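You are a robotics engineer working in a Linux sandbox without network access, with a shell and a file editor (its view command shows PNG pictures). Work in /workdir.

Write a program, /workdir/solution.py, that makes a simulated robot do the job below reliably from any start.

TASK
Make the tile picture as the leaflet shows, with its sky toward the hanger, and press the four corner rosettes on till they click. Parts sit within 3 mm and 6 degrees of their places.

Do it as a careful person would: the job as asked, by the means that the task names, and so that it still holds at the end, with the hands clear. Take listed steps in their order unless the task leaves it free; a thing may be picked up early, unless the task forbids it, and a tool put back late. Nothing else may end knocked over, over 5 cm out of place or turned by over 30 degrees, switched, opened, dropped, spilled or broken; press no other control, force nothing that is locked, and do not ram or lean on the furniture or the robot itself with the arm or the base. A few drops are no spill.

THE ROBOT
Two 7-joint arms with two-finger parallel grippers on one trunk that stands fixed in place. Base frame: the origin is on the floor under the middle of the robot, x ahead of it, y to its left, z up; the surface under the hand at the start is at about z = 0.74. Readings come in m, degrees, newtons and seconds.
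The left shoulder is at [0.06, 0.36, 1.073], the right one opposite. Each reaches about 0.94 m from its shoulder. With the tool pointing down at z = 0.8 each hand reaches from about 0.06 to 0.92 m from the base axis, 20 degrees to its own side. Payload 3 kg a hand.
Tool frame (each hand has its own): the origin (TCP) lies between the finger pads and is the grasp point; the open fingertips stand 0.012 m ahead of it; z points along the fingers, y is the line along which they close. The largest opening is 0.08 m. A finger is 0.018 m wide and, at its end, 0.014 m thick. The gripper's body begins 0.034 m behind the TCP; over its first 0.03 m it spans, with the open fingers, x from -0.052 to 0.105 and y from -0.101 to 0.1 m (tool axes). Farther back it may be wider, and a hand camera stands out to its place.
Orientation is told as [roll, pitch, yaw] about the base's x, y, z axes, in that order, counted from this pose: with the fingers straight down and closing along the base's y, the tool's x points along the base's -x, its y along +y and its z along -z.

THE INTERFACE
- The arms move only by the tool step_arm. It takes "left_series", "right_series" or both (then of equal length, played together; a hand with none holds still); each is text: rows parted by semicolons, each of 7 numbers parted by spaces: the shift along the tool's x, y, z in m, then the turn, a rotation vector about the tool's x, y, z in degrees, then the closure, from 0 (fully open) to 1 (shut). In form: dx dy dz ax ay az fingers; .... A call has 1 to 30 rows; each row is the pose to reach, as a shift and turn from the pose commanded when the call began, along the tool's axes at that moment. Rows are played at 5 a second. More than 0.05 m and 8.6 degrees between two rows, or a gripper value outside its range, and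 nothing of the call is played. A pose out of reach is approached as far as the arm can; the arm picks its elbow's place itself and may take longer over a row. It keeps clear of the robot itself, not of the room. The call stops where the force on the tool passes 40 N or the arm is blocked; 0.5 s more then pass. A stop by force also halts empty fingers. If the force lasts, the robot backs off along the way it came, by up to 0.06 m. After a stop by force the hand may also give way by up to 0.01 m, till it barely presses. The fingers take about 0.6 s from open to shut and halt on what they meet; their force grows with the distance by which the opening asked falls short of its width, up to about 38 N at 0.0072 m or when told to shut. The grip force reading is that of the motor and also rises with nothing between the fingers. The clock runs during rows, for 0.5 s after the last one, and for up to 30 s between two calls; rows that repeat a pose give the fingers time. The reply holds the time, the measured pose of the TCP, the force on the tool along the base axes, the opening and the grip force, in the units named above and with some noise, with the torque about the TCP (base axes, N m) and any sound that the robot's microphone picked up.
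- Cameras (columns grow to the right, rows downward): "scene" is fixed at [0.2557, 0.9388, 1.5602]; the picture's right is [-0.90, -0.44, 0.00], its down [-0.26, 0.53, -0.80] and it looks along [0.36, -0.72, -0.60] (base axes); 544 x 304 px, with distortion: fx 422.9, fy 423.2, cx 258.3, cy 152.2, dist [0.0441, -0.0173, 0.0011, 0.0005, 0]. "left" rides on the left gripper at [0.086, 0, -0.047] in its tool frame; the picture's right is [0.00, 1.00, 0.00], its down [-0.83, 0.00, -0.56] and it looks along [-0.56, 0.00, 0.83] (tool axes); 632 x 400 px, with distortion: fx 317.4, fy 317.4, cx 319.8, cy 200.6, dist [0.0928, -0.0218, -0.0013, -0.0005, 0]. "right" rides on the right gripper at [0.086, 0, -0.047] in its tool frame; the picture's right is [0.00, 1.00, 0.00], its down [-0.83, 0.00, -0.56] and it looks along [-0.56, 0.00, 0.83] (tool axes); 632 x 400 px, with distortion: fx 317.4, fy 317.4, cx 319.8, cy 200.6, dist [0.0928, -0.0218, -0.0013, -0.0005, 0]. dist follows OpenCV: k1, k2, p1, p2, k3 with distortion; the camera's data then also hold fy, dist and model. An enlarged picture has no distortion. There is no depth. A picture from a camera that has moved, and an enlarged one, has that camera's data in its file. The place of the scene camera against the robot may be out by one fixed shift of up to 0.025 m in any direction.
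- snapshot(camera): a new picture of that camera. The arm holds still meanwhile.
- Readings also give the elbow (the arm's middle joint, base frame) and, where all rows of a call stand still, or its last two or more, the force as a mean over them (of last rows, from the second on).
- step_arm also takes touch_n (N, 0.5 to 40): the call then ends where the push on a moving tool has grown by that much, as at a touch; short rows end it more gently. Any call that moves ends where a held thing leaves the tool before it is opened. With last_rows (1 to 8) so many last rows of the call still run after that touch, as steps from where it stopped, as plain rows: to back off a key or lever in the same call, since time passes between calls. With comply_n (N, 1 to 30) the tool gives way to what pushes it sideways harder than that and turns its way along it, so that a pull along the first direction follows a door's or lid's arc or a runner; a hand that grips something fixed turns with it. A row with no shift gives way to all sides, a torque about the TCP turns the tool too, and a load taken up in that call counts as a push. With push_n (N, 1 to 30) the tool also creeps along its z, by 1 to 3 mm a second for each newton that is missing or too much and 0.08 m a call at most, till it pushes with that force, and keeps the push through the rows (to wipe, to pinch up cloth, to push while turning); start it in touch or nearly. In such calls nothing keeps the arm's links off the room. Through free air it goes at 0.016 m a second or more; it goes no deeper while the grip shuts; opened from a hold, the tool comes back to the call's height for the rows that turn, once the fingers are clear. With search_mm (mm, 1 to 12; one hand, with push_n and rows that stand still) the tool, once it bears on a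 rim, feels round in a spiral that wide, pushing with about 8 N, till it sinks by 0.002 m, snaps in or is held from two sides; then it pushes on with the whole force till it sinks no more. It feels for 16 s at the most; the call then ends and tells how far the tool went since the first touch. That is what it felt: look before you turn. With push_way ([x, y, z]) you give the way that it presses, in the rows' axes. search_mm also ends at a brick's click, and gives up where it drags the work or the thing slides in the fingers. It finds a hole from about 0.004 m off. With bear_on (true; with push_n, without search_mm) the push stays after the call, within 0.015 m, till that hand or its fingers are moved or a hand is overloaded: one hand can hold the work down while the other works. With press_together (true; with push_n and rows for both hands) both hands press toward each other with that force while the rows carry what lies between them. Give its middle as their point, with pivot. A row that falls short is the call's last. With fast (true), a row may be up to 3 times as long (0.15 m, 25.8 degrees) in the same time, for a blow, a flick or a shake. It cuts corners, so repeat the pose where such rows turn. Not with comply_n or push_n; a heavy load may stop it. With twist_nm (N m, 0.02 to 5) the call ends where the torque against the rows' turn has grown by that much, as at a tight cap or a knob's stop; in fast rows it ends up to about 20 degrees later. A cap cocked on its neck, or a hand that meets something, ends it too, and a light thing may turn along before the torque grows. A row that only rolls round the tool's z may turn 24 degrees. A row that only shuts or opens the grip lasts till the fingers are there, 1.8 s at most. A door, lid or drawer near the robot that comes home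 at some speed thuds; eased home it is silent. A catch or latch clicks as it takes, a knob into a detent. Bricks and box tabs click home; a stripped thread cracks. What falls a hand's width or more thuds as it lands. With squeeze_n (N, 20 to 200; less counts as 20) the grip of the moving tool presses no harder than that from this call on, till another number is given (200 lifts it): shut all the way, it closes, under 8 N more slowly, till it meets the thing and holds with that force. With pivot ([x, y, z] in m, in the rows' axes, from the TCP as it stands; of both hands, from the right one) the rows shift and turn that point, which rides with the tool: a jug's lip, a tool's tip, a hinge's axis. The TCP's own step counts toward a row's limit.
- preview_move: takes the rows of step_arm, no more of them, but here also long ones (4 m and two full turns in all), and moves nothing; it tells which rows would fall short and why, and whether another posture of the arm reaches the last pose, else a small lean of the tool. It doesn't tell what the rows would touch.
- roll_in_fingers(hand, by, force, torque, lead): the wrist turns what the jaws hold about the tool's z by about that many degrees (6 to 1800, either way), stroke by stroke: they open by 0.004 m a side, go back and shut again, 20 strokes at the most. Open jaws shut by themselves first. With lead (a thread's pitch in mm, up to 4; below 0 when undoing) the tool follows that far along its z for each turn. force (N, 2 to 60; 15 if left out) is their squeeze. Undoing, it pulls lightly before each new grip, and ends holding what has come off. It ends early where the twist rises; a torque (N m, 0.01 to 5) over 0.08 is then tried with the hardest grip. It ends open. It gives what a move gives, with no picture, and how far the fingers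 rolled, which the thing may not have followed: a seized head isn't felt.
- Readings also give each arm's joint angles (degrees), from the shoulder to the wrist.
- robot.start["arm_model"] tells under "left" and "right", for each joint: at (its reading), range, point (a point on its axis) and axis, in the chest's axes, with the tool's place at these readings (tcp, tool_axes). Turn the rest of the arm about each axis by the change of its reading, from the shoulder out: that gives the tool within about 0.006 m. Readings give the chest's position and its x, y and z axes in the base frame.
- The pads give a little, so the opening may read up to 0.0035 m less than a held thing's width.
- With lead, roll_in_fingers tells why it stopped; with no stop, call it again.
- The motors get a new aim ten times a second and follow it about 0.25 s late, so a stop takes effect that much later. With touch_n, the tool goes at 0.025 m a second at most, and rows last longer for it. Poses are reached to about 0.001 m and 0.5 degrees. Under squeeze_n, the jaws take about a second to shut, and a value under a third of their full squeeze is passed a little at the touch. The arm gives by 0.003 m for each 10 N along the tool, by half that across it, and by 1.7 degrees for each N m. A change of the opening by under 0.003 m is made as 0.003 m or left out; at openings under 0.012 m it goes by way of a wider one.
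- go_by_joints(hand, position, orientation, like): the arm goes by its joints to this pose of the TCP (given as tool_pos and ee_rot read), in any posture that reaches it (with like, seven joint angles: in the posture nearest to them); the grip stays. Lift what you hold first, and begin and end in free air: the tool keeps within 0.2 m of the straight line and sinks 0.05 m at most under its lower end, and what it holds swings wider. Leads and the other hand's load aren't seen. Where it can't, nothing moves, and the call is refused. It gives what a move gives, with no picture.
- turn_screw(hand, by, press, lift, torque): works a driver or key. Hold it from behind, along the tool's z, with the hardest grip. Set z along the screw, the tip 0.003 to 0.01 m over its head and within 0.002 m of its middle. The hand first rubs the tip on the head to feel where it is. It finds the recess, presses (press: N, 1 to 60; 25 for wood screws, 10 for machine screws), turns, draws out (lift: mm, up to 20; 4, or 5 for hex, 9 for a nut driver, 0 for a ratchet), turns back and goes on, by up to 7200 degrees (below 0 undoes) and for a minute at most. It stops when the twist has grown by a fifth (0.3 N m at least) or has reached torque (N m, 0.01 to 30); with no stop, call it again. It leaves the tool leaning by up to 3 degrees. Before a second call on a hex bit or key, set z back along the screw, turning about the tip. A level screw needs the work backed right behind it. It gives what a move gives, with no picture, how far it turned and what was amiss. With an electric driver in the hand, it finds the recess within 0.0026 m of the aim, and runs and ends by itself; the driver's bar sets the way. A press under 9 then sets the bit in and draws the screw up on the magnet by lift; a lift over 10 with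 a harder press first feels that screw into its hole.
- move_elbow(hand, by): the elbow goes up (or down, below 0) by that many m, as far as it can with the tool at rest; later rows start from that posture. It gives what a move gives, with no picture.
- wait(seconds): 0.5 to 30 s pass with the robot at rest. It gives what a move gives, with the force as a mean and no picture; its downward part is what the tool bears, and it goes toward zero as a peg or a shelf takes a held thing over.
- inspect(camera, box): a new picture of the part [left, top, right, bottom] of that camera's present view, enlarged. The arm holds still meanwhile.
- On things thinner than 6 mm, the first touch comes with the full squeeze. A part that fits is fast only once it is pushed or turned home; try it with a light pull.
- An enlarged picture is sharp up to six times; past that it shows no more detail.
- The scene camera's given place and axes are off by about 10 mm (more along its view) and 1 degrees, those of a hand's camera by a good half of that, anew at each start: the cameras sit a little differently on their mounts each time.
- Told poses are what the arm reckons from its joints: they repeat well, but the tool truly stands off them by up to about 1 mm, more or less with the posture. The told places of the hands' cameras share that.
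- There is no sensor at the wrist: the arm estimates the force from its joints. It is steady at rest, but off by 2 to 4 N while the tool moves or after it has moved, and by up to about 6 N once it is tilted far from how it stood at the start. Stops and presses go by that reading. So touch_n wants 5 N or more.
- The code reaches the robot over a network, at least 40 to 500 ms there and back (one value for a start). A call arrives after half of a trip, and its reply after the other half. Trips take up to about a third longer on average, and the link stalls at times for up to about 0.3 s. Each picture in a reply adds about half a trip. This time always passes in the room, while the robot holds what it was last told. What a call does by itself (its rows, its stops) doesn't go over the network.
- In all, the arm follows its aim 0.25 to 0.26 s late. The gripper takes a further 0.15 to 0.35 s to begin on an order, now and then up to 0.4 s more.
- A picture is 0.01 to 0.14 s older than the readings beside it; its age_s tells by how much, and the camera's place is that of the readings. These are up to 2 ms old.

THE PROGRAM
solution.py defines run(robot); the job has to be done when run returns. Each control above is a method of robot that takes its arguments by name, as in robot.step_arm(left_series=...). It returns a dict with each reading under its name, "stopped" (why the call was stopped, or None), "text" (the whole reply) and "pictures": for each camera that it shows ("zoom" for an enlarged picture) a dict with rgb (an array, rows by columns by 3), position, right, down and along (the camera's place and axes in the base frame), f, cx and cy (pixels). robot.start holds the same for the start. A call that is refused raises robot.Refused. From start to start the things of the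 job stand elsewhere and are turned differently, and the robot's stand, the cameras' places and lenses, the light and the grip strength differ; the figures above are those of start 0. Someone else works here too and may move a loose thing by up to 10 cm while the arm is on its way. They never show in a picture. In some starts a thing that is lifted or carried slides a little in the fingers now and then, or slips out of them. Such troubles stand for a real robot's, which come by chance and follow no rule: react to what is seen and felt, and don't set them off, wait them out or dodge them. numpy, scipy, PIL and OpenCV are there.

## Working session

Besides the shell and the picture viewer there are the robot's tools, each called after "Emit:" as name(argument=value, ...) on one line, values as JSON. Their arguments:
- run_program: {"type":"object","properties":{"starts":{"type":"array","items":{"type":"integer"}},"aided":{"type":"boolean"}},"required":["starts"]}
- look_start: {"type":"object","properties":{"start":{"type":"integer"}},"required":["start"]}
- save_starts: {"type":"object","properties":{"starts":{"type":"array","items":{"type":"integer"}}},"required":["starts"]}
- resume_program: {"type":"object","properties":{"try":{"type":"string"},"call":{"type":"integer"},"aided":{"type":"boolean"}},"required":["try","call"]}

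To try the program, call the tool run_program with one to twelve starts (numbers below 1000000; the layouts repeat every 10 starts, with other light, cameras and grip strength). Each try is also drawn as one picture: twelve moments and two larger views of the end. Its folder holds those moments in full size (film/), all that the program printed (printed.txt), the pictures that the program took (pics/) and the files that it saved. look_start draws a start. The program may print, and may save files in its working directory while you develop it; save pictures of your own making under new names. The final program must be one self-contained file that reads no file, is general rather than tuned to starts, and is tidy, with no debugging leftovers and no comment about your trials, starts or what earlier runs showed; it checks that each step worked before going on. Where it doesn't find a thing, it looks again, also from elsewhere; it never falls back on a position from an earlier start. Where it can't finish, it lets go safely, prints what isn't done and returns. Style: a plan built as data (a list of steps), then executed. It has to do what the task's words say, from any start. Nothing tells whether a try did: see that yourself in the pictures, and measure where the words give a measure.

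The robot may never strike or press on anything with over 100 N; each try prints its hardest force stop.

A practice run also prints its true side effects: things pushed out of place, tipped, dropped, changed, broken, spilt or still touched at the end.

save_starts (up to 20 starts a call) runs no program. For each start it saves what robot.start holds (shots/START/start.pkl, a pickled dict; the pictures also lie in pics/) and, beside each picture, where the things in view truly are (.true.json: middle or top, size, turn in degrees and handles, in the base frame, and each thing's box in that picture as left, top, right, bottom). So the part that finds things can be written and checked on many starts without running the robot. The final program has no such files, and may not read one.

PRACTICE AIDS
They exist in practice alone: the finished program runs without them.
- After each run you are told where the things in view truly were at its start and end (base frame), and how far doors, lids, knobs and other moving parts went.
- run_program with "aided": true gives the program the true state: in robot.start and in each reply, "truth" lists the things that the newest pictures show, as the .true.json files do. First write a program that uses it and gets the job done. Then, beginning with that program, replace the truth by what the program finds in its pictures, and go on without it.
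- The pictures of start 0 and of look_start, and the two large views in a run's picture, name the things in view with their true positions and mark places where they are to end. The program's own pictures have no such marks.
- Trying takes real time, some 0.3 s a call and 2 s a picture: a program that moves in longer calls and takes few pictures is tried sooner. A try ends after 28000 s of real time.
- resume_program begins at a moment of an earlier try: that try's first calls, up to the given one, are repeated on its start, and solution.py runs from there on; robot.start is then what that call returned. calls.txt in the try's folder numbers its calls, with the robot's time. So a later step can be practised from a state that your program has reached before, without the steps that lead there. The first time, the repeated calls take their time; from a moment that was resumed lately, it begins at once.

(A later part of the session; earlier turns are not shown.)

View /workdir/dev/sheet0.png

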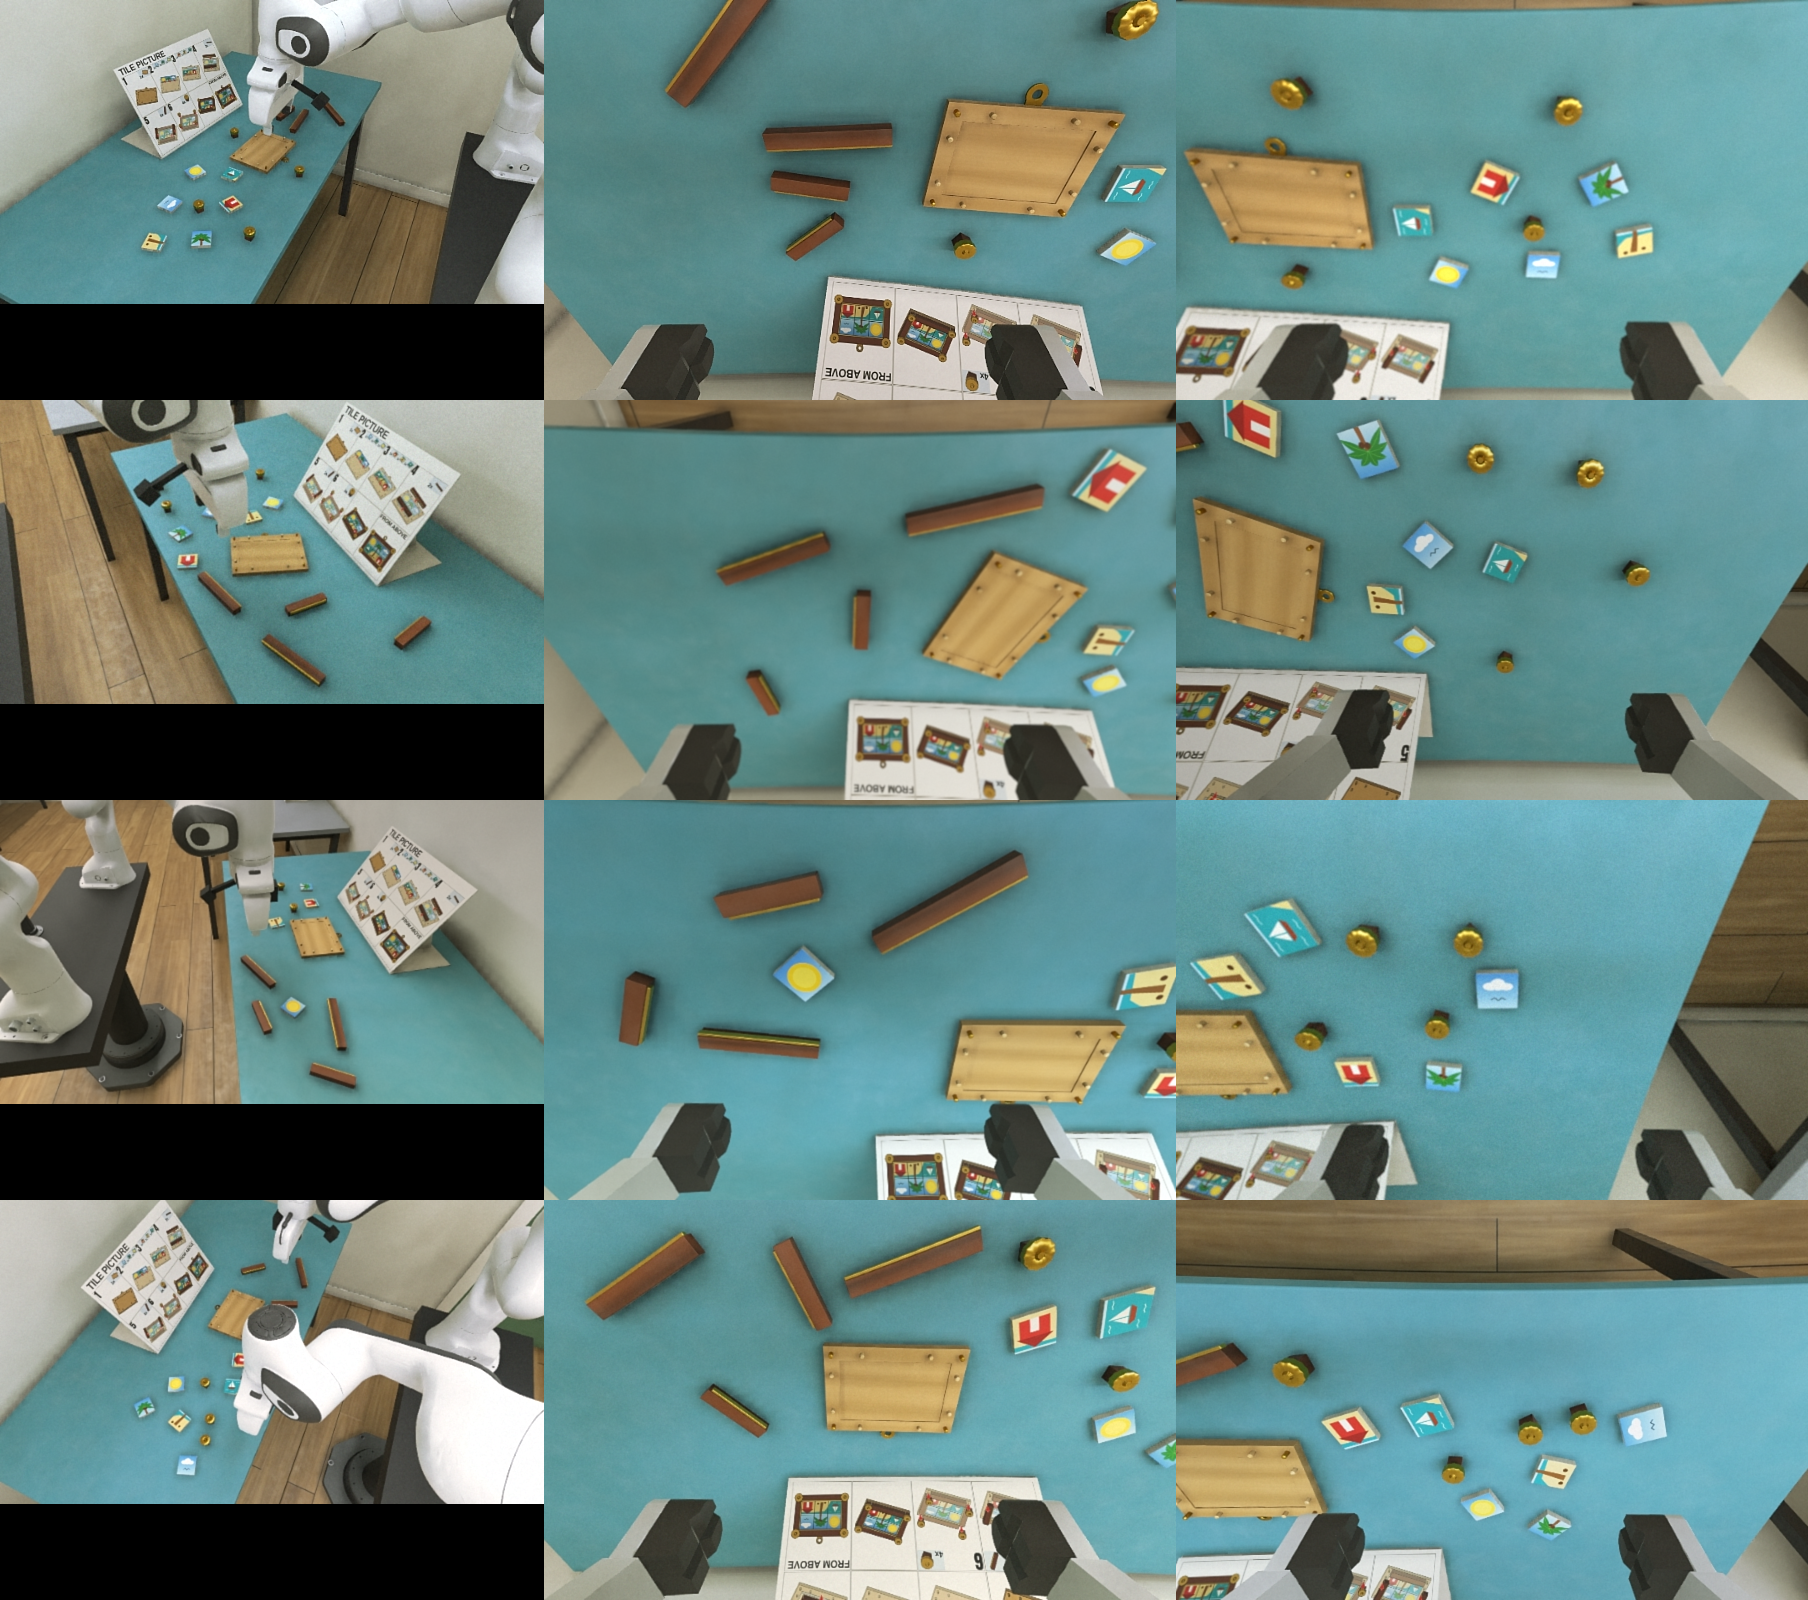

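View /workdir/dev/sheet1.png

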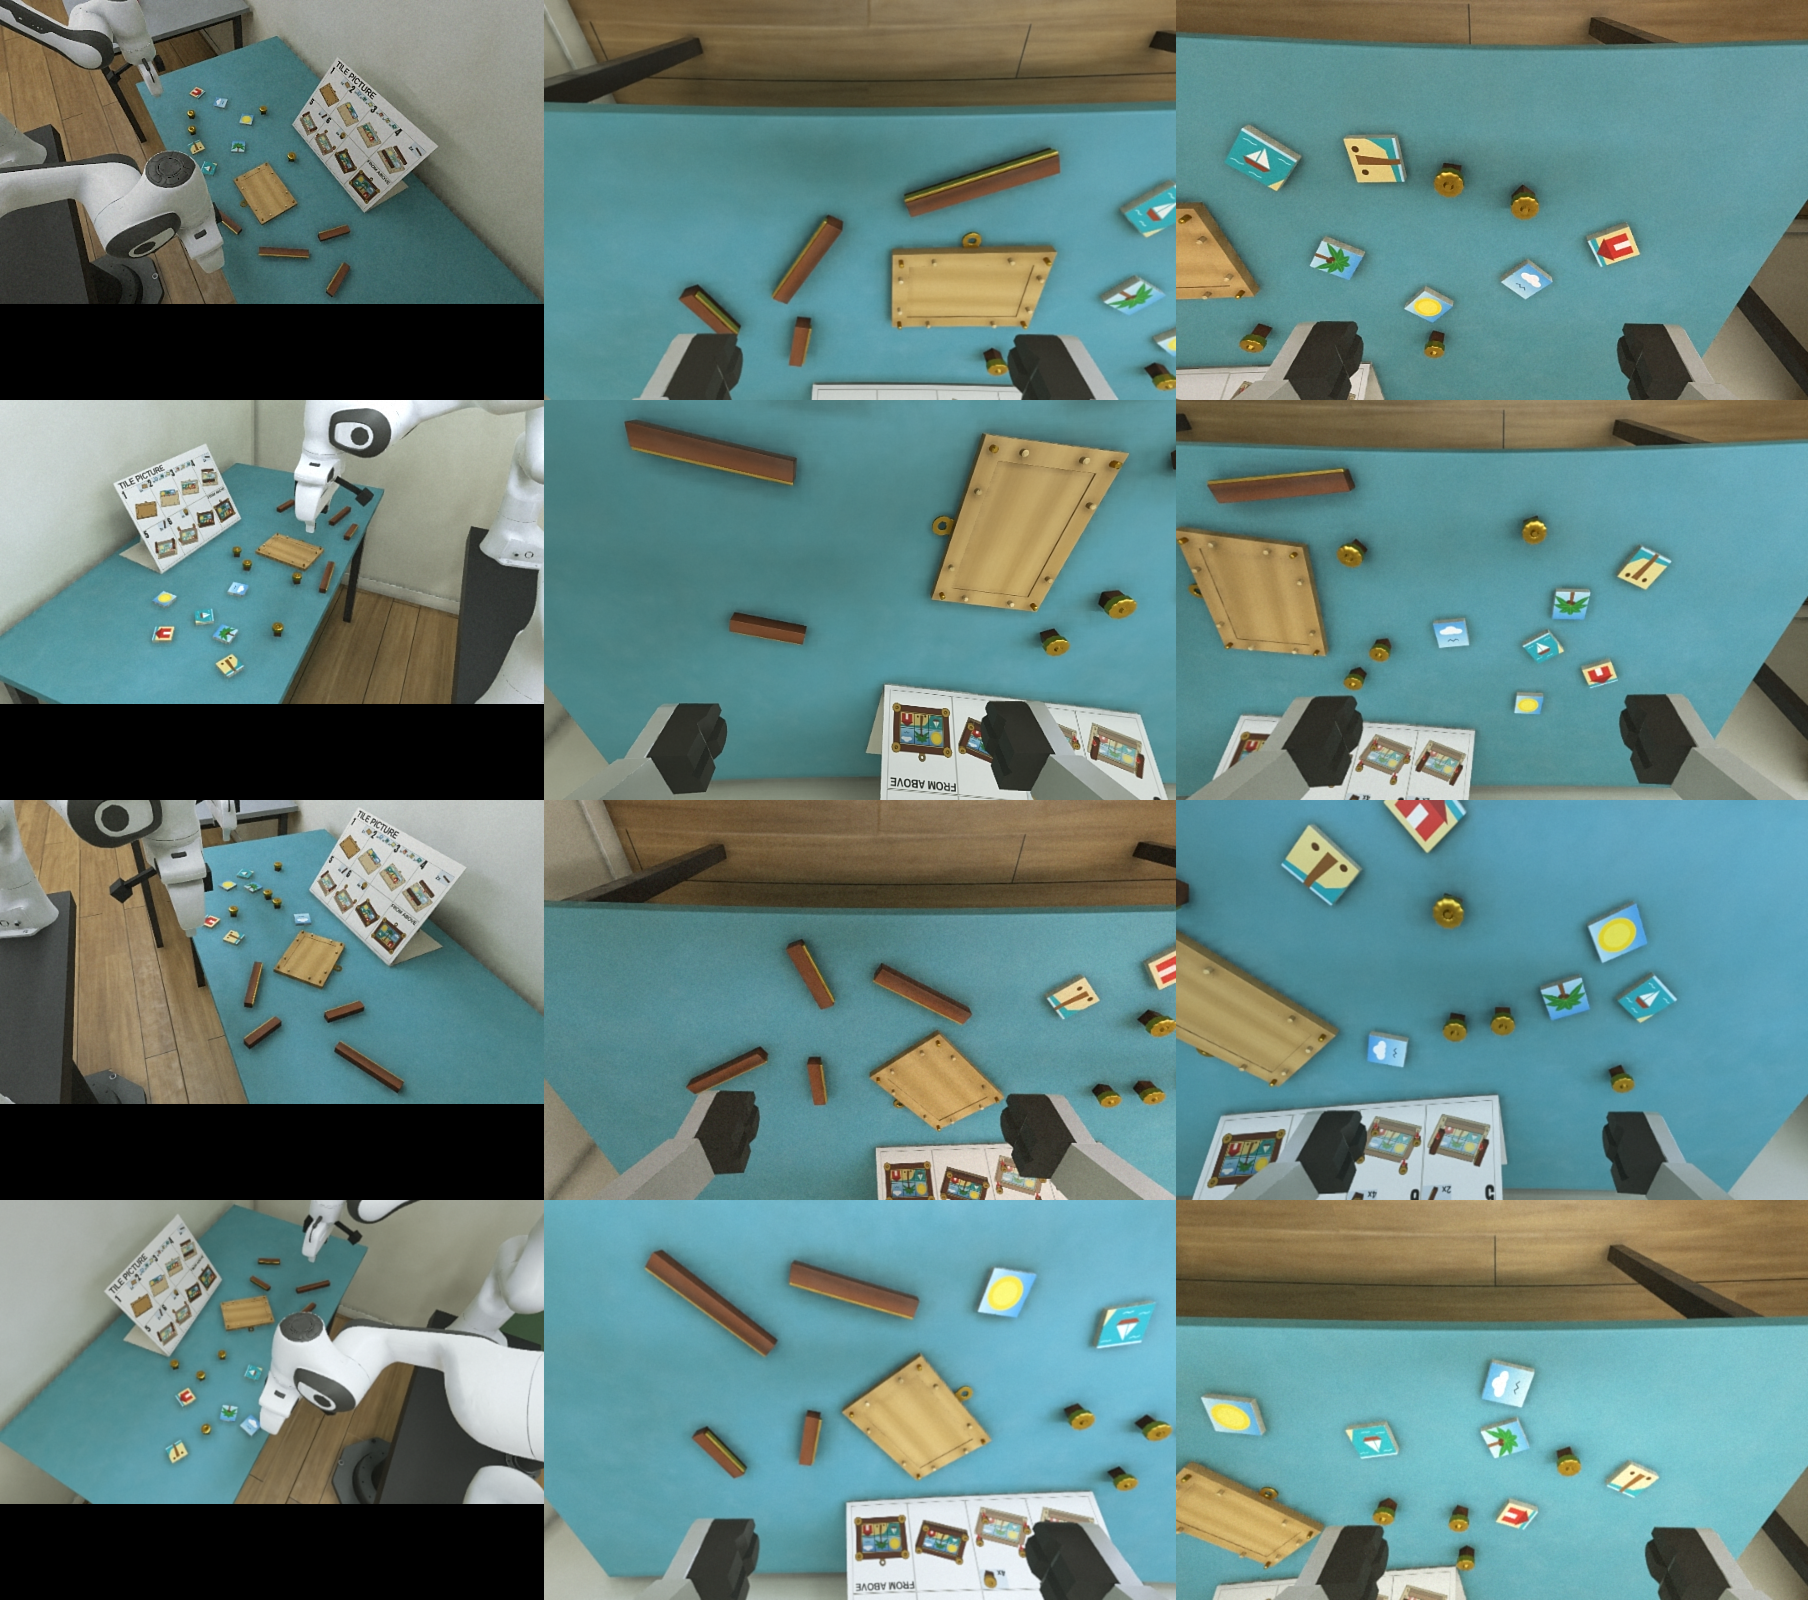

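View /workdir/dev/sheet2.png

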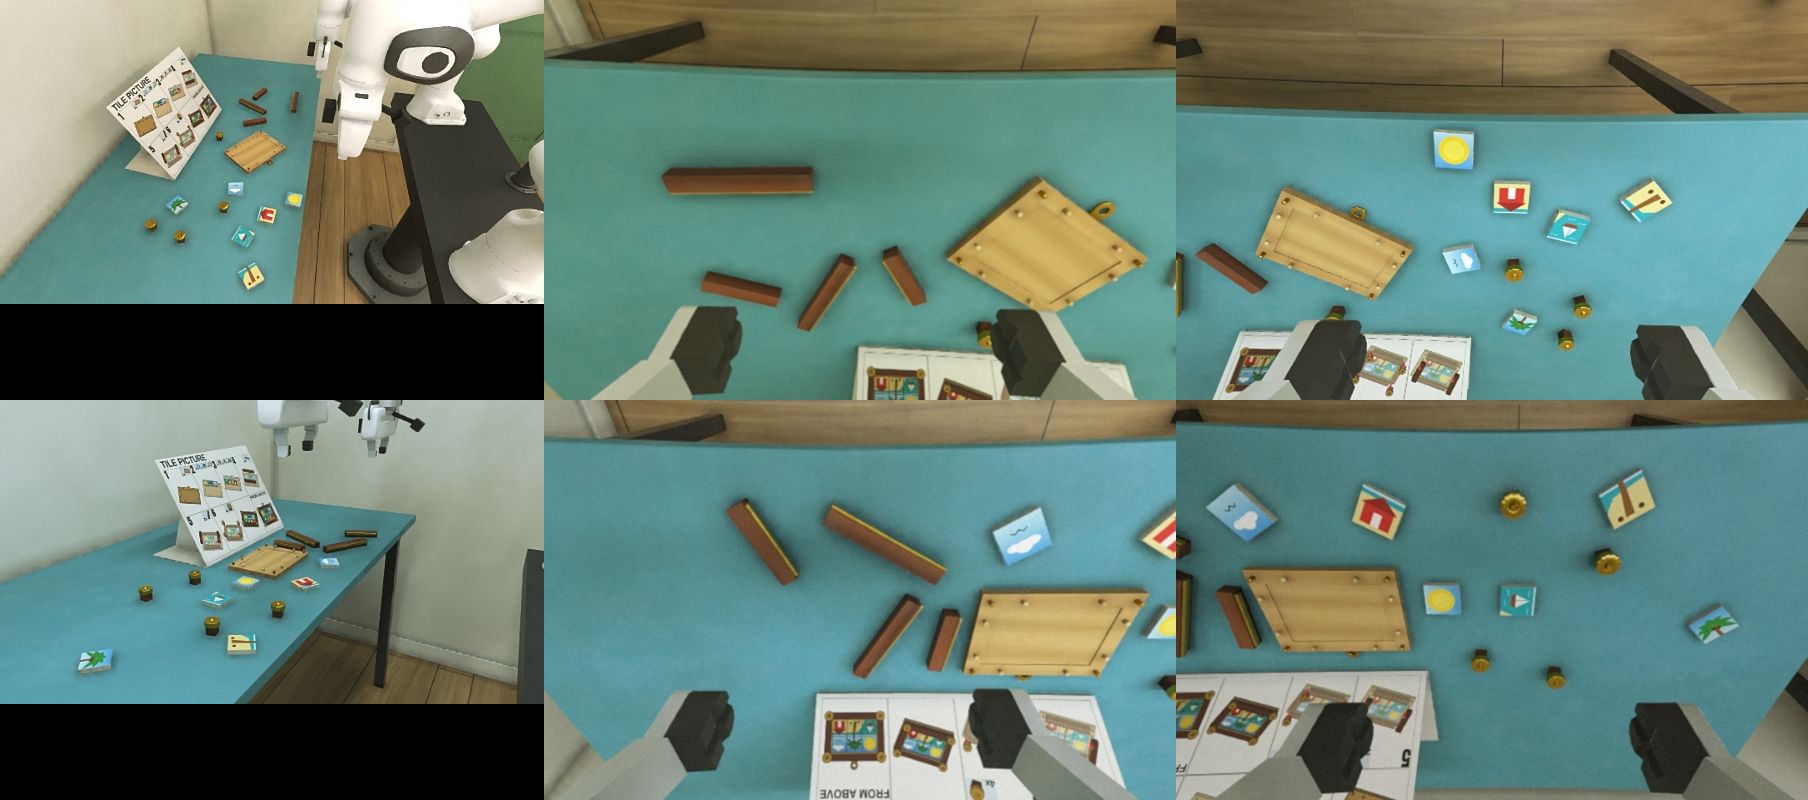

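```bash
cd /workdir; cat > dev/base.py <<'E'
import numpy as np, cv2, pickle
from scipy.spatial.transform import Rotation as Rot
R0=np.diag([-1.,1.,-1.])
def rot(rpy): return Rot.from_euler('xyz',rpy,degrees=True).as_matrix()@R0
class A:
    def __init__(s,robot):
        s.r=robot; s.last=robot.start
    def pose(s,h):
        return np.array(s.last[h+'_tool_pos']),rot(s.last[h+'_ee_rot'])
    def go(s,h,p,rpy,g=0.,**kw):
        p0,Ra=s.pose(h); Rb=rot(rpy)
        d=Ra.T@(np.array(p)-p0); w=Rot.from_matrix(Ra.T@Rb).as_rotvec(degrees=True)
        n=int(max(1,np.ceil(np.linalg.norm(d)/0.04),np.ceil(np.linalg.norm(w)/8)))
        rows=[' '.join('%.5f'%v for v in [*(d*k/n),*(w*k/n),g]) for k in range(1,n+1)]
        s.last=s.r.step_arm(**{h+'_series':';'.join(rows)},**kw)
        return s.last
def save(name,pic):
    cv2.imwrite(name+'.png',pic['rgb'][...,::-1]); pickle.dump(pic,open(name+'.pkl','wb'))
E
cat dev/base.py > solution.py; cat >> solution.py <<'E'
def run(robot):
    a=A(robot)
    r=robot.inspect(camera='scene',box=[110,25,245,160]); print(r['text']); print(r['pictures'].keys()); save('leaf_scene',r['pictures']['zoom'])
    r=a.go('right',[0.75,-0.08,1.02],[0,-25,0]); print(r['text']); print(r['pictures'].keys())
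    r=robot.snapshot(camera='right'); print(r['text']); save('leaf_r',r['pictures']['right'])
    r=robot.inspect(camera='right',box=[160,100,480,330]); print({k:v for k,v in r['pictures']['zoom'].items() if k!='rgb'},r['pictures']['zoom']['rgb'].shape); save('leaf_z',r['pictures']['zoom'])
    print([m for m in dir(robot) if not m.startswith('_')])
E
```

```text
(no output)
```

Emit:
run_program(starts=[0], aided=true)

```text
start 0: the program ran to its end; ended at 4 s after 4 calls; force stops 0; side effects: none; picture: runs/003_start0/film.png
truly, at the start (base frame, m): backing board middle [0.718, -0.069, 0.751], turned 85.0 degrees; sun tile middle [0.865, 0.121, 0.745], turned -25.0 degrees; palm tile middle [0.702, 0.337, 0.745], turned -150.0 degrees; cloud tile middle [0.848, 0.269, 0.745], turned 88.0 degrees; boat tile middle [0.76, 0.082, 0.745], turned 179.0 degrees; trunk tile middle [0.799, 0.398, 0.745], turned 105.0 degrees; hut tile middle [0.699, 0.196, 0.745], turned -26.0 degrees; long frame rail middle [0.695, -0.288, 0.749], turned 93.0 degrees; long frame rail middle [0.602, -0.39, 0.749], turned -47.0 degrees; short frame rail middle [0.762, -0.315, 0.749], turned 81.0 degrees; short frame rail middle [0.846, -0.319, 0.749], turned -49.0 degrees; corner rosette middle [0.766, 0.249, 0.756], turned -117.0 degrees; corner rosette middle [0.582, -0.012, 0.756], turned -156.0 degrees; corner rosette middle [0.599, 0.275, 0.756], turned 87.0 degrees; corner rosette middle [0.857, -0.106, 0.756], turned -123.0 degrees
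truly, at the end (base frame, m): backing board middle [0.718, -0.069, 0.751], turned 85.0 degrees; sun tile middle [0.865, 0.121, 0.745], turned -25.0 degrees; palm tile middle [0.702, 0.337, 0.745], turned -150.0 degrees; cloud tile middle [0.848, 0.269, 0.745], turned 88.0 degrees; boat tile middle [0.76, 0.082, 0.745], turned 179.0 degrees; trunk tile middle [0.799, 0.398, 0.745], turned 105.0 degrees; hut tile middle [0.699, 0.196, 0.745], turned -26.0 degrees; long frame rail middle [0.695, -0.288, 0.749], turned 93.0 degrees; long frame rail middle [0.602, -0.39, 0.749], turned -47.0 degrees; short frame rail middle [0.762, -0.315, 0.749], turned 81.0 degrees; short frame rail middle [0.846, -0.319, 0.749], turned -49.0 degrees; corner rosette middle [0.766, 0.249, 0.756], turned -117.0 degrees; corner rosette middle [0.582, -0.012, 0.756], turned -156.0 degrees; corner rosette middle [0.599, 0.275, 0.756], turned 87.0 degrees; corner rosette middle [0.857, -0.106, 0.756], turned -123.0 degrees; leaflet middle [1.06, -0.111, 0.873], turned -99.0 degrees
2.28 times; it has an f, cx and cy of its own
dict_keys(['zoom'])
t: 3.1
left_tool_pos: [0.5684, 0.1939, 1.0592]
left_ee_rot: [0.0, -0.1, 0.0]
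left_wrist_force: [-1.0, 0.3, 0.3]
left_wrist_torque: [0.0, -0.12, 0.05]
left_finger_gap: 0.08
left_grasp_force: 0.2
left_joint angles: [13.3, -1.5, 4.8, 122.2, 0.1, 59.3, 18.0]
left_elbow: [0.1299, 0.3361, 1.3909]
right_tool_pos: [0.7504, -0.0804, 1.0201]
right_ee_rot: [-0.2, -25.0, 0.0]
right_wrist_force: [-0.1, 0.4, -1.1]
right_wrist_torque: [-0.1, -0.08, 0.03]
right_finger_gap: 0.08
right_grasp_force: 0.0
right_joint angles: [20.1, 27.1, 3.5, 95.7, -19.5, 35.6, 36.7]
right_elbow: [0.262, -0.2812, 1.3171]
right joints allow a turn about the tool's z of: [120.0, -260.0]
chest position: [-0.0, 0.0001, 1.073]
chest axes: [[1.0, 0.0, 0.0], [0.0, 1.0, 0.0], [0.0, 0.0, 1.0]]
dict_keys([])
taken
{'position': array([ 0.6526, -0.0805,  1.0265]), 'right': array([ 0.0026,  1.    , -0.0051]), 'down': array([0.5124, 0.003 , 0.8587]), 'along': array([ 0.8587, -0.0049, -0.5124]), 'f': 552.4, 'cx': 315.4, 'cy': 173.2, 'age_s': 0.101} (396, 632, 3)
['Refused', 'start']
```

```bash
cd /workdir; ls -R runs/003_start0 | head -50; cat runs/003_start0/calls.txt; head -c 1500 runs/003_start0/printed.txt
```

```text
runs/003_start0:
calls.txt
film
film.png
leaf_r.pkl
leaf_r.png
leaf_scene.pkl
leaf_scene.png
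leaf_z.pkl
leaf_z.png
pics
printed.txt
solution.py

runs/003_start0/film:
00_0s.png
01_0s.png
02_0s.png
03_0s.png
04_0s.png
05_0s.png
06_4s.png
07_4s.png
08_4s.png
09_4s.png
10_4s.png
11_4s.png

runs/003_start0/pics:
000_left.json
000_left.png
000_right.json
000_right.png
000_scene.json
000_scene.png
001_zoom.json
001_zoom.png
003_right.json
003_right.png
004_zoom.json
004_zoom.png
1 0.2 s inspect
2 3.1 s step_arm
3 3.4 s snapshot
4 3.7 s inspect
2.28 times; it has an f, cx and cy of its own
dict_keys(['zoom'])
t: 3.1
left_tool_pos: [0.5684, 0.1939, 1.0592]
left_ee_rot: [0.0, -0.1, 0.0]
left_wrist_force: [-1.0, 0.3, 0.3]
left_wrist_torque: [0.0, -0.12, 0.05]
left_finger_gap: 0.08
left_grasp_force: 0.2
left_joint angles: [13.3, -1.5, 4.8, 122.2, 0.1, 59.3, 18.0]
left_elbow: [0.1299, 0.3361, 1.3909]
right_tool_pos: [0.7504, -0.0804, 1.0201]
right_ee_rot: [-0.2, -25.0, 0.0]
right_wrist_force: [-0.1, 0.4, -1.1]
right_wrist_torque: [-0.1, -0.08, 0.03]
right_finger_gap: 0.08
right_grasp_force: 0.0
right_joint angles: [20.1, 27.1, 3.5, 95.7, -19.5, 35.6, 36.7]
right_elbow: [0.262, -0.2812, 1.3171]
right joints allow a turn about the tool's z of: [120.0, -260.0]
chest position: [-0.0, 0.0001, 1.073]
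chest axes: [[1.0, 0.0, 0.0], [0.0, 1.0, 0.0], [0.0, 0.0, 1.0]]
dict_keys([])
taken
{'position': array([ 0.6526, -0.0805,  1.0265]), 'right': array([ 0.0026,  1.    , -0.0051]), 'down': array([0.5124, 0.003 , 0.8587]), 'along': array([ 0.8587, -0.0049, -0.5124]), 'f': 552.4, 'cx': 315.4, 'cy': 173.2, 'age_s': 0.101} (396, 632, 3)
['Refused', 'start']
```

View /workdir/runs/003_start0/film.png

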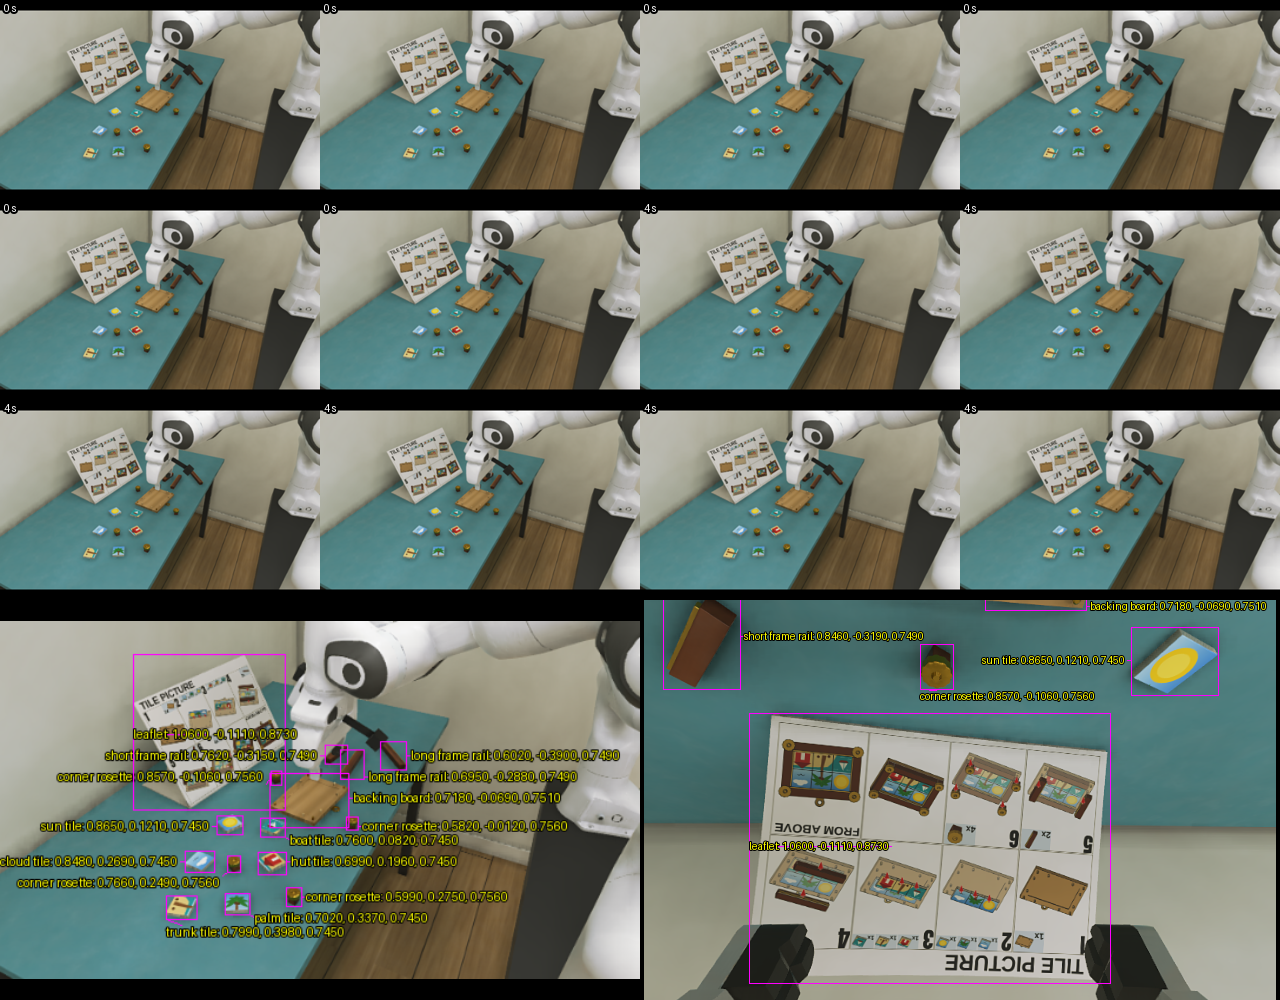

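```bash
cd /workdir; cat dev/base.py > solution.py; cat >> solution.py <<'E'
def run(robot):
    a=A(robot)
    r=a.go('right',[0.75,-0.08,1.02],[0,-25,0])
    k=0
    for y0,y1 in [(110,255),(240,370)]:
        for x0,x1 in [(105,305),(275,475)]:
            r=robot.inspect(camera='right',box=[x0,y0,x1,y1]); save('leaf%d'%k,r['pictures']['zoom']);k+=1
    r=robot.inspect(camera='right',box=[115,125,235,215]); save('leaftop',r['pictures']['zoom'])
    r=a.go('right',[0.68,-0.069,0.93],[0,25,0]); print(r['text'])
    r=robot.snapshot(camera='right'); save('board0',r['pictures']['right']); print(r.get('truth'))
    r=a.go('right',[0.70,-0.069,0.84],[0,0,0]); print(r['text'])
    r=robot.snapshot(camera='right'); save('board1',r['pictures']['right'])
    r=a.go('right',[0.70,-0.29,0.82],[0,0,0]); print(r['text'])
    r=robot.snapshot(camera='right'); save('rail1',r['pictures']['right'])
    r=a.go('left',[0.72,0.25,0.83],[0,0,0]); print(r['text'])
    r=robot.snapshot(camera='left'); save('tile1',r['pictures']['left'])
    r=a.go('left',[0.60,0.275,0.80],[0,0,0]); print(r['text'])
    r=robot.snapshot(camera='left'); save('ros1',r['pictures']['left'])
    r=robot.inspect(camera='left',box=[240,100,400,220]); save('ros2',r['pictures']['zoom'])
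E
```

```text
(no output)
```

Emit:
run_program(starts=[0], aided=true)

```text
start 0: the program ran to its end; ended at 16 s after 17 calls; force stops 0; side effects: none; picture: runs/004_start0/film.png
truly, at the start (base frame, m): backing board middle [0.718, -0.069, 0.751], turned 85.0 degrees; sun tile middle [0.865, 0.121, 0.745], turned -25.0 degrees; palm tile middle [0.702, 0.337, 0.745], turned -150.0 degrees; cloud tile middle [0.848, 0.269, 0.745], turned 88.0 degrees; boat tile middle [0.76, 0.082, 0.745], turned 179.0 degrees; trunk tile middle [0.799, 0.398, 0.745], turned 105.0 degrees; hut tile middle [0.699, 0.196, 0.745], turned -26.0 degrees; long frame rail middle [0.695, -0.288, 0.749], turned 93.0 degrees; long frame rail middle [0.602, -0.39, 0.749], turned -47.0 degrees; short frame rail middle [0.762, -0.315, 0.749], turned 81.0 degrees; short frame rail middle [0.846, -0.319, 0.749], turned -49.0 degrees; corner rosette middle [0.766, 0.249, 0.756], turned -117.0 degrees; corner rosette middle [0.582, -0.012, 0.756], turned -156.0 degrees; corner rosette middle [0.599, 0.275, 0.756], turned 87.0 degrees; corner rosette middle [0.857, -0.106, 0.756], turned -123.0 degrees
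truly, at the end (base frame, m): backing board middle [0.718, -0.069, 0.751], turned 85.0 degrees; sun tile middle [0.865, 0.121, 0.745], turned -25.0 degrees; palm tile middle [0.702, 0.337, 0.745], turned -150.0 degrees; cloud tile middle [0.848, 0.269, 0.745], turned 88.0 degrees; boat tile middle [0.76, 0.082, 0.745], turned 179.0 degrees; trunk tile middle [0.799, 0.398, 0.745], turned 105.0 degrees; hut tile middle [0.699, 0.196, 0.745], turned -26.0 degrees; long frame rail middle [0.695, -0.288, 0.749], turned 93.0 degrees; short frame rail middle [0.762, -0.315, 0.749], turned 81.0 degrees; short frame rail middle [0.846, -0.319, 0.749], turned -49.0 degrees; corner rosette middle [0.766, 0.249, 0.756], turned -117.0 degrees; corner rosette middle [0.599, 0.275, 0.756], turned 87.0 degrees; corner rosette middle [0.857, -0.106, 0.756], turned -123.0 degrees; leaflet middle [1.06, -0.111, 0.873], turned -99.0 degrees
bow: [0.3201, -0.264, 1.2449]
right joints allow a turn about the tool's z of: [120.0, -260.0]
chest position: [-0.0, 0.0, 1.073]
chest axes: [[1.0, 0.0, 0.0], [0.0, 1.0, 0.0001], [0.0, -0.0001, 1.0]]
t: 10.7
left_tool_pos: [0.5684, 0.1938, 1.0591]
left_ee_rot: [0.0, -0.1, 0.0]
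left_wrist_force: [-2.5, 1.6, 1.2]
left_wrist_torque: [-0.2, -0.19, -0.03]
left_finger_gap: 0.08
left_grasp_force: 0.0
left_joint angles: [13.2, -1.5, 4.8, 122.2, 0.1, 59.3, 18.0]
left_elbow: [0.1299, 0.3361, 1.3909]
right_tool_pos: [0.6995, -0.2902, 0.8198]
right_ee_rot: [-0.1, -0.3, 0.1]
right_wrist_force: [-0.8, 0.1, -0.8]
right_wrist_torque: [-0.03, -0.18, -0.15]
right_finger_gap: 0.08
right_grasp_force: 0.1
right_joint angles: [1.2, 36.5, 5.3, 105.7, -5.4, 37.8, 9.6]
right_elbow: [0.314, -0.347, 1.2782]
right joints allow a turn about the tool's z of: [140.0, -250.0]
chest position: [-0.0, 0.0001, 1.073]
chest axes: [[1.0, -0.0001, 0.0], [0.0001, 1.0, 0.0], [0.0, 0.0, 1.0]]
t: 13.4
left_tool_pos: [0.7198, 0.2501, 0.8307]
left_ee_rot: [0.0, 0.0, -0.1]
left_wrist_force: [-1.7, 1.2, 1.4]
left_wrist_torque: [-0.23, 0.05, -0.11]
left_finger_gap: 0.08
left_grasp_force: 0.1
left_joint angles: [8.1, 38.9, 1.4, 99.0, -1.4, 42.2, 10.2]
left_elbow: [0.32, 0.321, 1.2668]
right_tool_pos: [0.6993, -0.2899, 0.82]
right_ee_rot: [-0.2, -0.3, 0.1]
right_wrist_force: [-0.8, 1.3, 0.4]
right_wrist_torque: [-0.12, -0.22, -0.12]
right_finger_gap: 0.08
right_grasp_force: 0.1
right_joint angles: [1.3, 36.4, 5.2, 105.7, -5.4, 37.8, 9.7]
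right_elbow: [0.314, -0.347, 1.2782]
left joints allow a turn about the tool's z of: [250.0, -140.0]
chest position: [-0.0003, 0.0, 1.073]
chest axes: [[1.0, 0.0, 0.0003], [0.0, 1.0, 0.0001], [-0.0003, -0.0001, 1.0]]
t: 15.3
left_tool_pos: [0.5997, 0.2752, 0.7999]
left_ee_rot: [0.0, -0.3, 0.0]
left_wrist_force: [0.2, -1.1, -0.9]
left_wrist_torque: [0.05, 0.09, 0.01]
left_finger_gap: 0.08
left_grasp_force: 0.0
left_joint angles: [7.5, 27.0, 1.3, 127.4, -1.5, 25.3, 10.0]
left_elbow: [0.275, 0.33, 1.317]
right_tool_pos: [0.6996, -0.2894, 0.8196]
right_ee_rot: [-0.2, -0.2, 0.1]
right_wrist_force: [-1.2, -0.2, -0.1]
right_wrist_torque: [0.0, -0.16, -0.03]
right_finger_gap: 0.08
right_grasp_force: 0.0
right_joint angles: [1.3, 36.5, 5.3, 105.7, -5.4, 37.8, 9.7]
right_elbow: [0.314, -0.347, 1.2782]
left joints allow a turn about the tool's z of: [260.0, -150.0]
chest position: [0.0001, 0.0001, 1.073]
chest axes: [[1.0, 0.0001, -0.0001], [-0.0001, 1.0, 0.0], [0.0001, 0.0, 1.0]]
```

```bash
cd /workdir/runs/004_start0; python3 -c "
import cv2,numpy as np
L=[cv2.rotate(cv2.resize(cv2.imread(f'leaf{k}.png'),(632,440)),cv2.ROTATE_180) for k in range(4)]
cv2.imwrite('/workdir/dev/leaf.png',np.vstack([np.hstack([L[3],L[2]]),np.hstack([L[1],L[0]])]))
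L=[cv2.resize(cv2.imread(f'{k}.png'),(632,400)) for k in ['board0','board1','rail1','tile1','ros1','ros2']]
cv2.imwrite('/workdir/dev/parts.png',np.vstack([np.hstack(L[0:2]),np.hstack(L[2:4]),np.hstack(L[4:6])]))
cv2.imwrite('/workdir/dev/leaftop.png',cv2.rotate(cv2.imread('leaftop.png'),cv2.ROTATE_180))
"
```

```text
(no output)
```

View /workdir/dev/leaf.png

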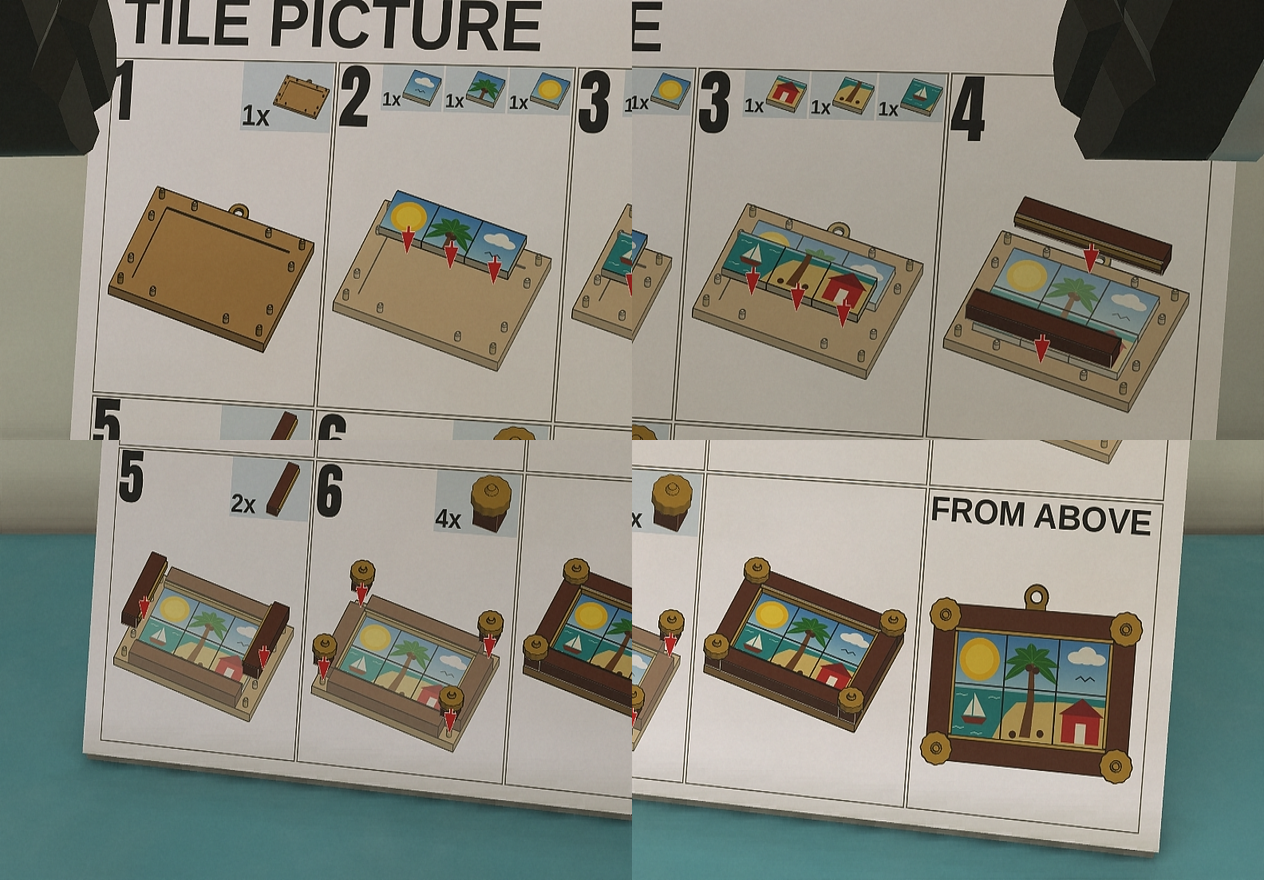

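View /workdir/dev/leaftop.png

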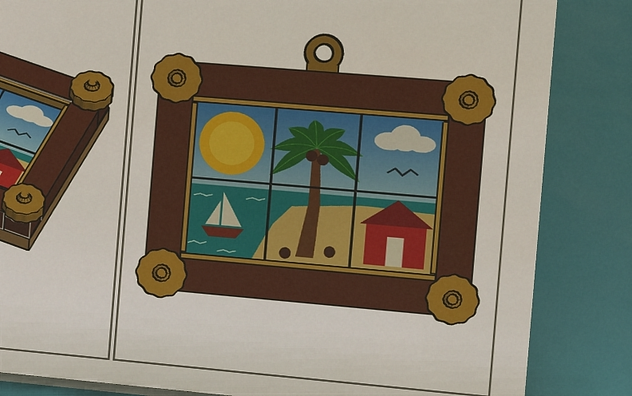

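View /workdir/dev/parts.png

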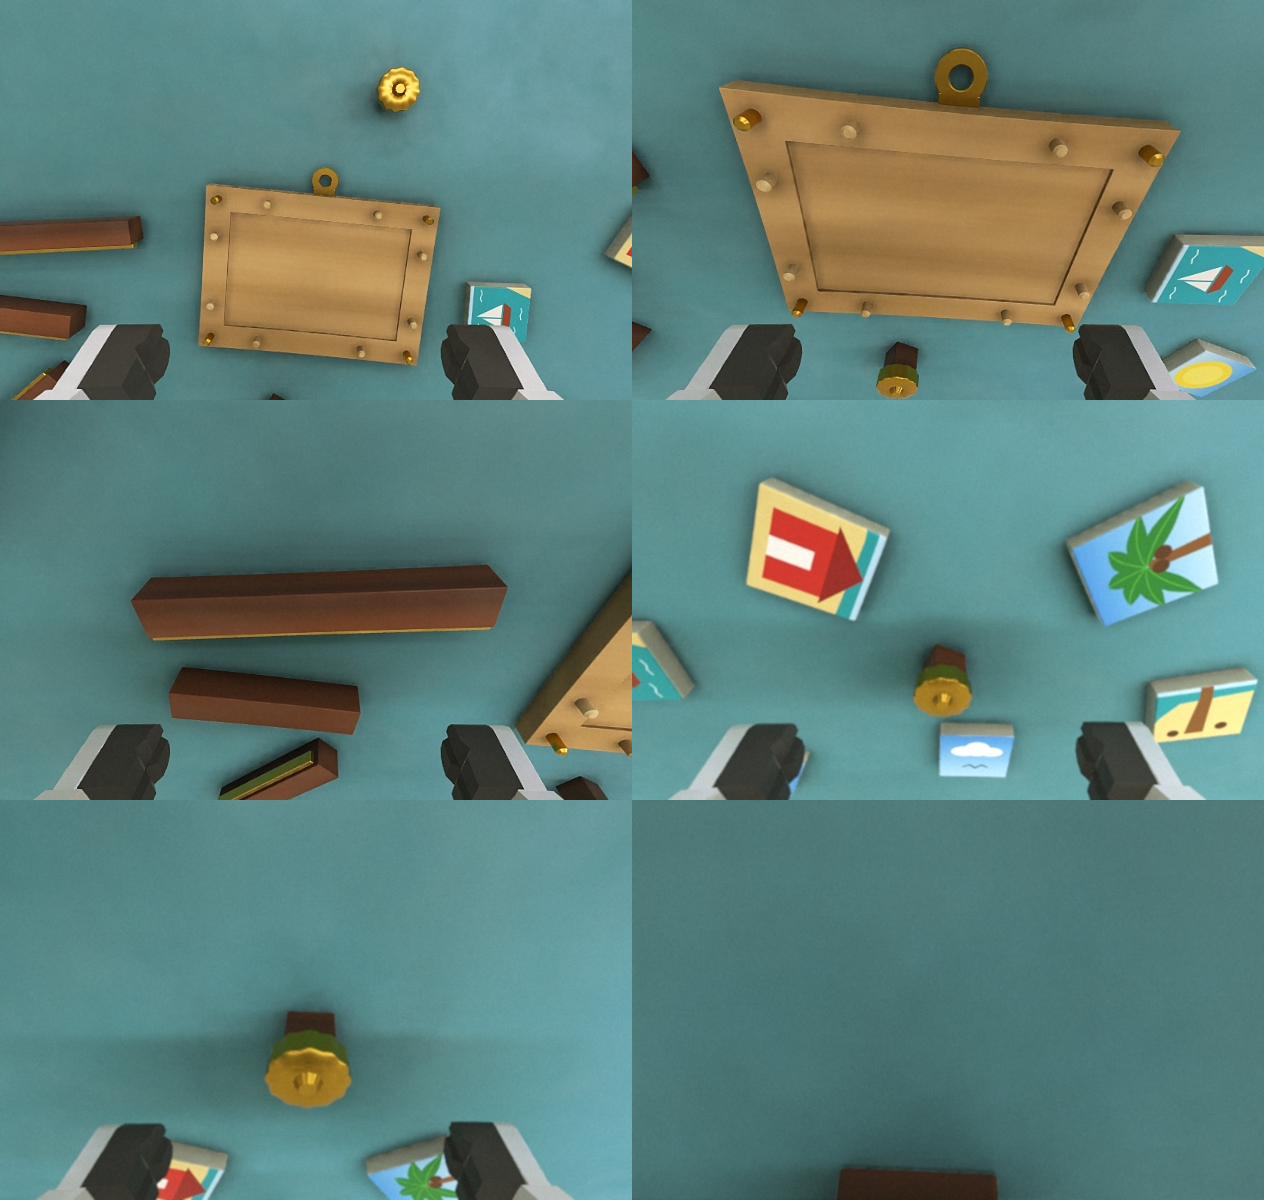

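Emit:
save_starts(starts=[10,11,12,13,14,15,16,17,18,19,20,21,22,23,24,25,26,27,28,29])

```text
shots/10: start.pkl, pics/000_scene.true.json, pics/000_right.true.json, pics/000_left.true.json
shots/11: start.pkl, pics/000_scene.true.json, pics/000_right.true.json, pics/000_left.true.json
shots/12: start.pkl, pics/000_scene.true.json, pics/000_right.true.json, pics/000_left.true.json
shots/13: start.pkl, pics/000_scene.true.json, pics/000_right.true.json, pics/000_left.true.json
shots/14: start.pkl, pics/000_scene.true.json, pics/000_right.true.json, pics/000_left.true.json
shots/15: start.pkl, pics/000_scene.true.json, pics/000_right.true.json, pics/000_left.true.json
shots/16: start.pkl, pics/000_scene.true.json, pics/000_right.true.json, pics/000_left.true.json
shots/17: start.pkl, pics/000_scene.true.json, pics/000_right.true.json, pics/000_left.true.json
shots/18: start.pkl, pics/000_scene.true.json, pics/000_right.true.json, pics/000_left.true.json
shots/19: start.pkl, pics/000_scene.true.json, pics/000_right.true.json, pics/000_left.true.json
shots/20: start.pkl, pics/000_scene.true.json, pics/000_right.true.json, pics/000_left.true.json
shots/21: start.pkl, pics/000_scene.true.json, pics/000_right.true.json, pics/000_left.true.json
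shots/22: start.pkl, pics/000_scene.true.json, pics/000_right.true.json, pics/000_left.true.json
shots/23: start.pkl, pics/000_scene.true.json, pics/000_right.true.json, pics/000_left.true.json
shots/24: start.pkl, pics/000_scene.true.json, pics/000_right.true.json, pics/000_left.true.json
shots/25: start.pkl, pics/000_scene.true.json, pics/000_right.true.json, pics/000_left.true.json
shots/26: start.pkl, pics/000_scene.true.json, pics/000_right.true.json, pics/000_left.true.json
shots/27: start.pkl, pics/000_scene.true.json, pics/000_right.true.json, pics/000_left.true.json
shots/28: start.pkl, pics/000_scene.true.json, pics/000_right.true.json, pics/000_left.true.json
shots/29: start.pkl, pics/000_scene.true.json, pics/000_right.true.json, pics/000_left.true.json
```

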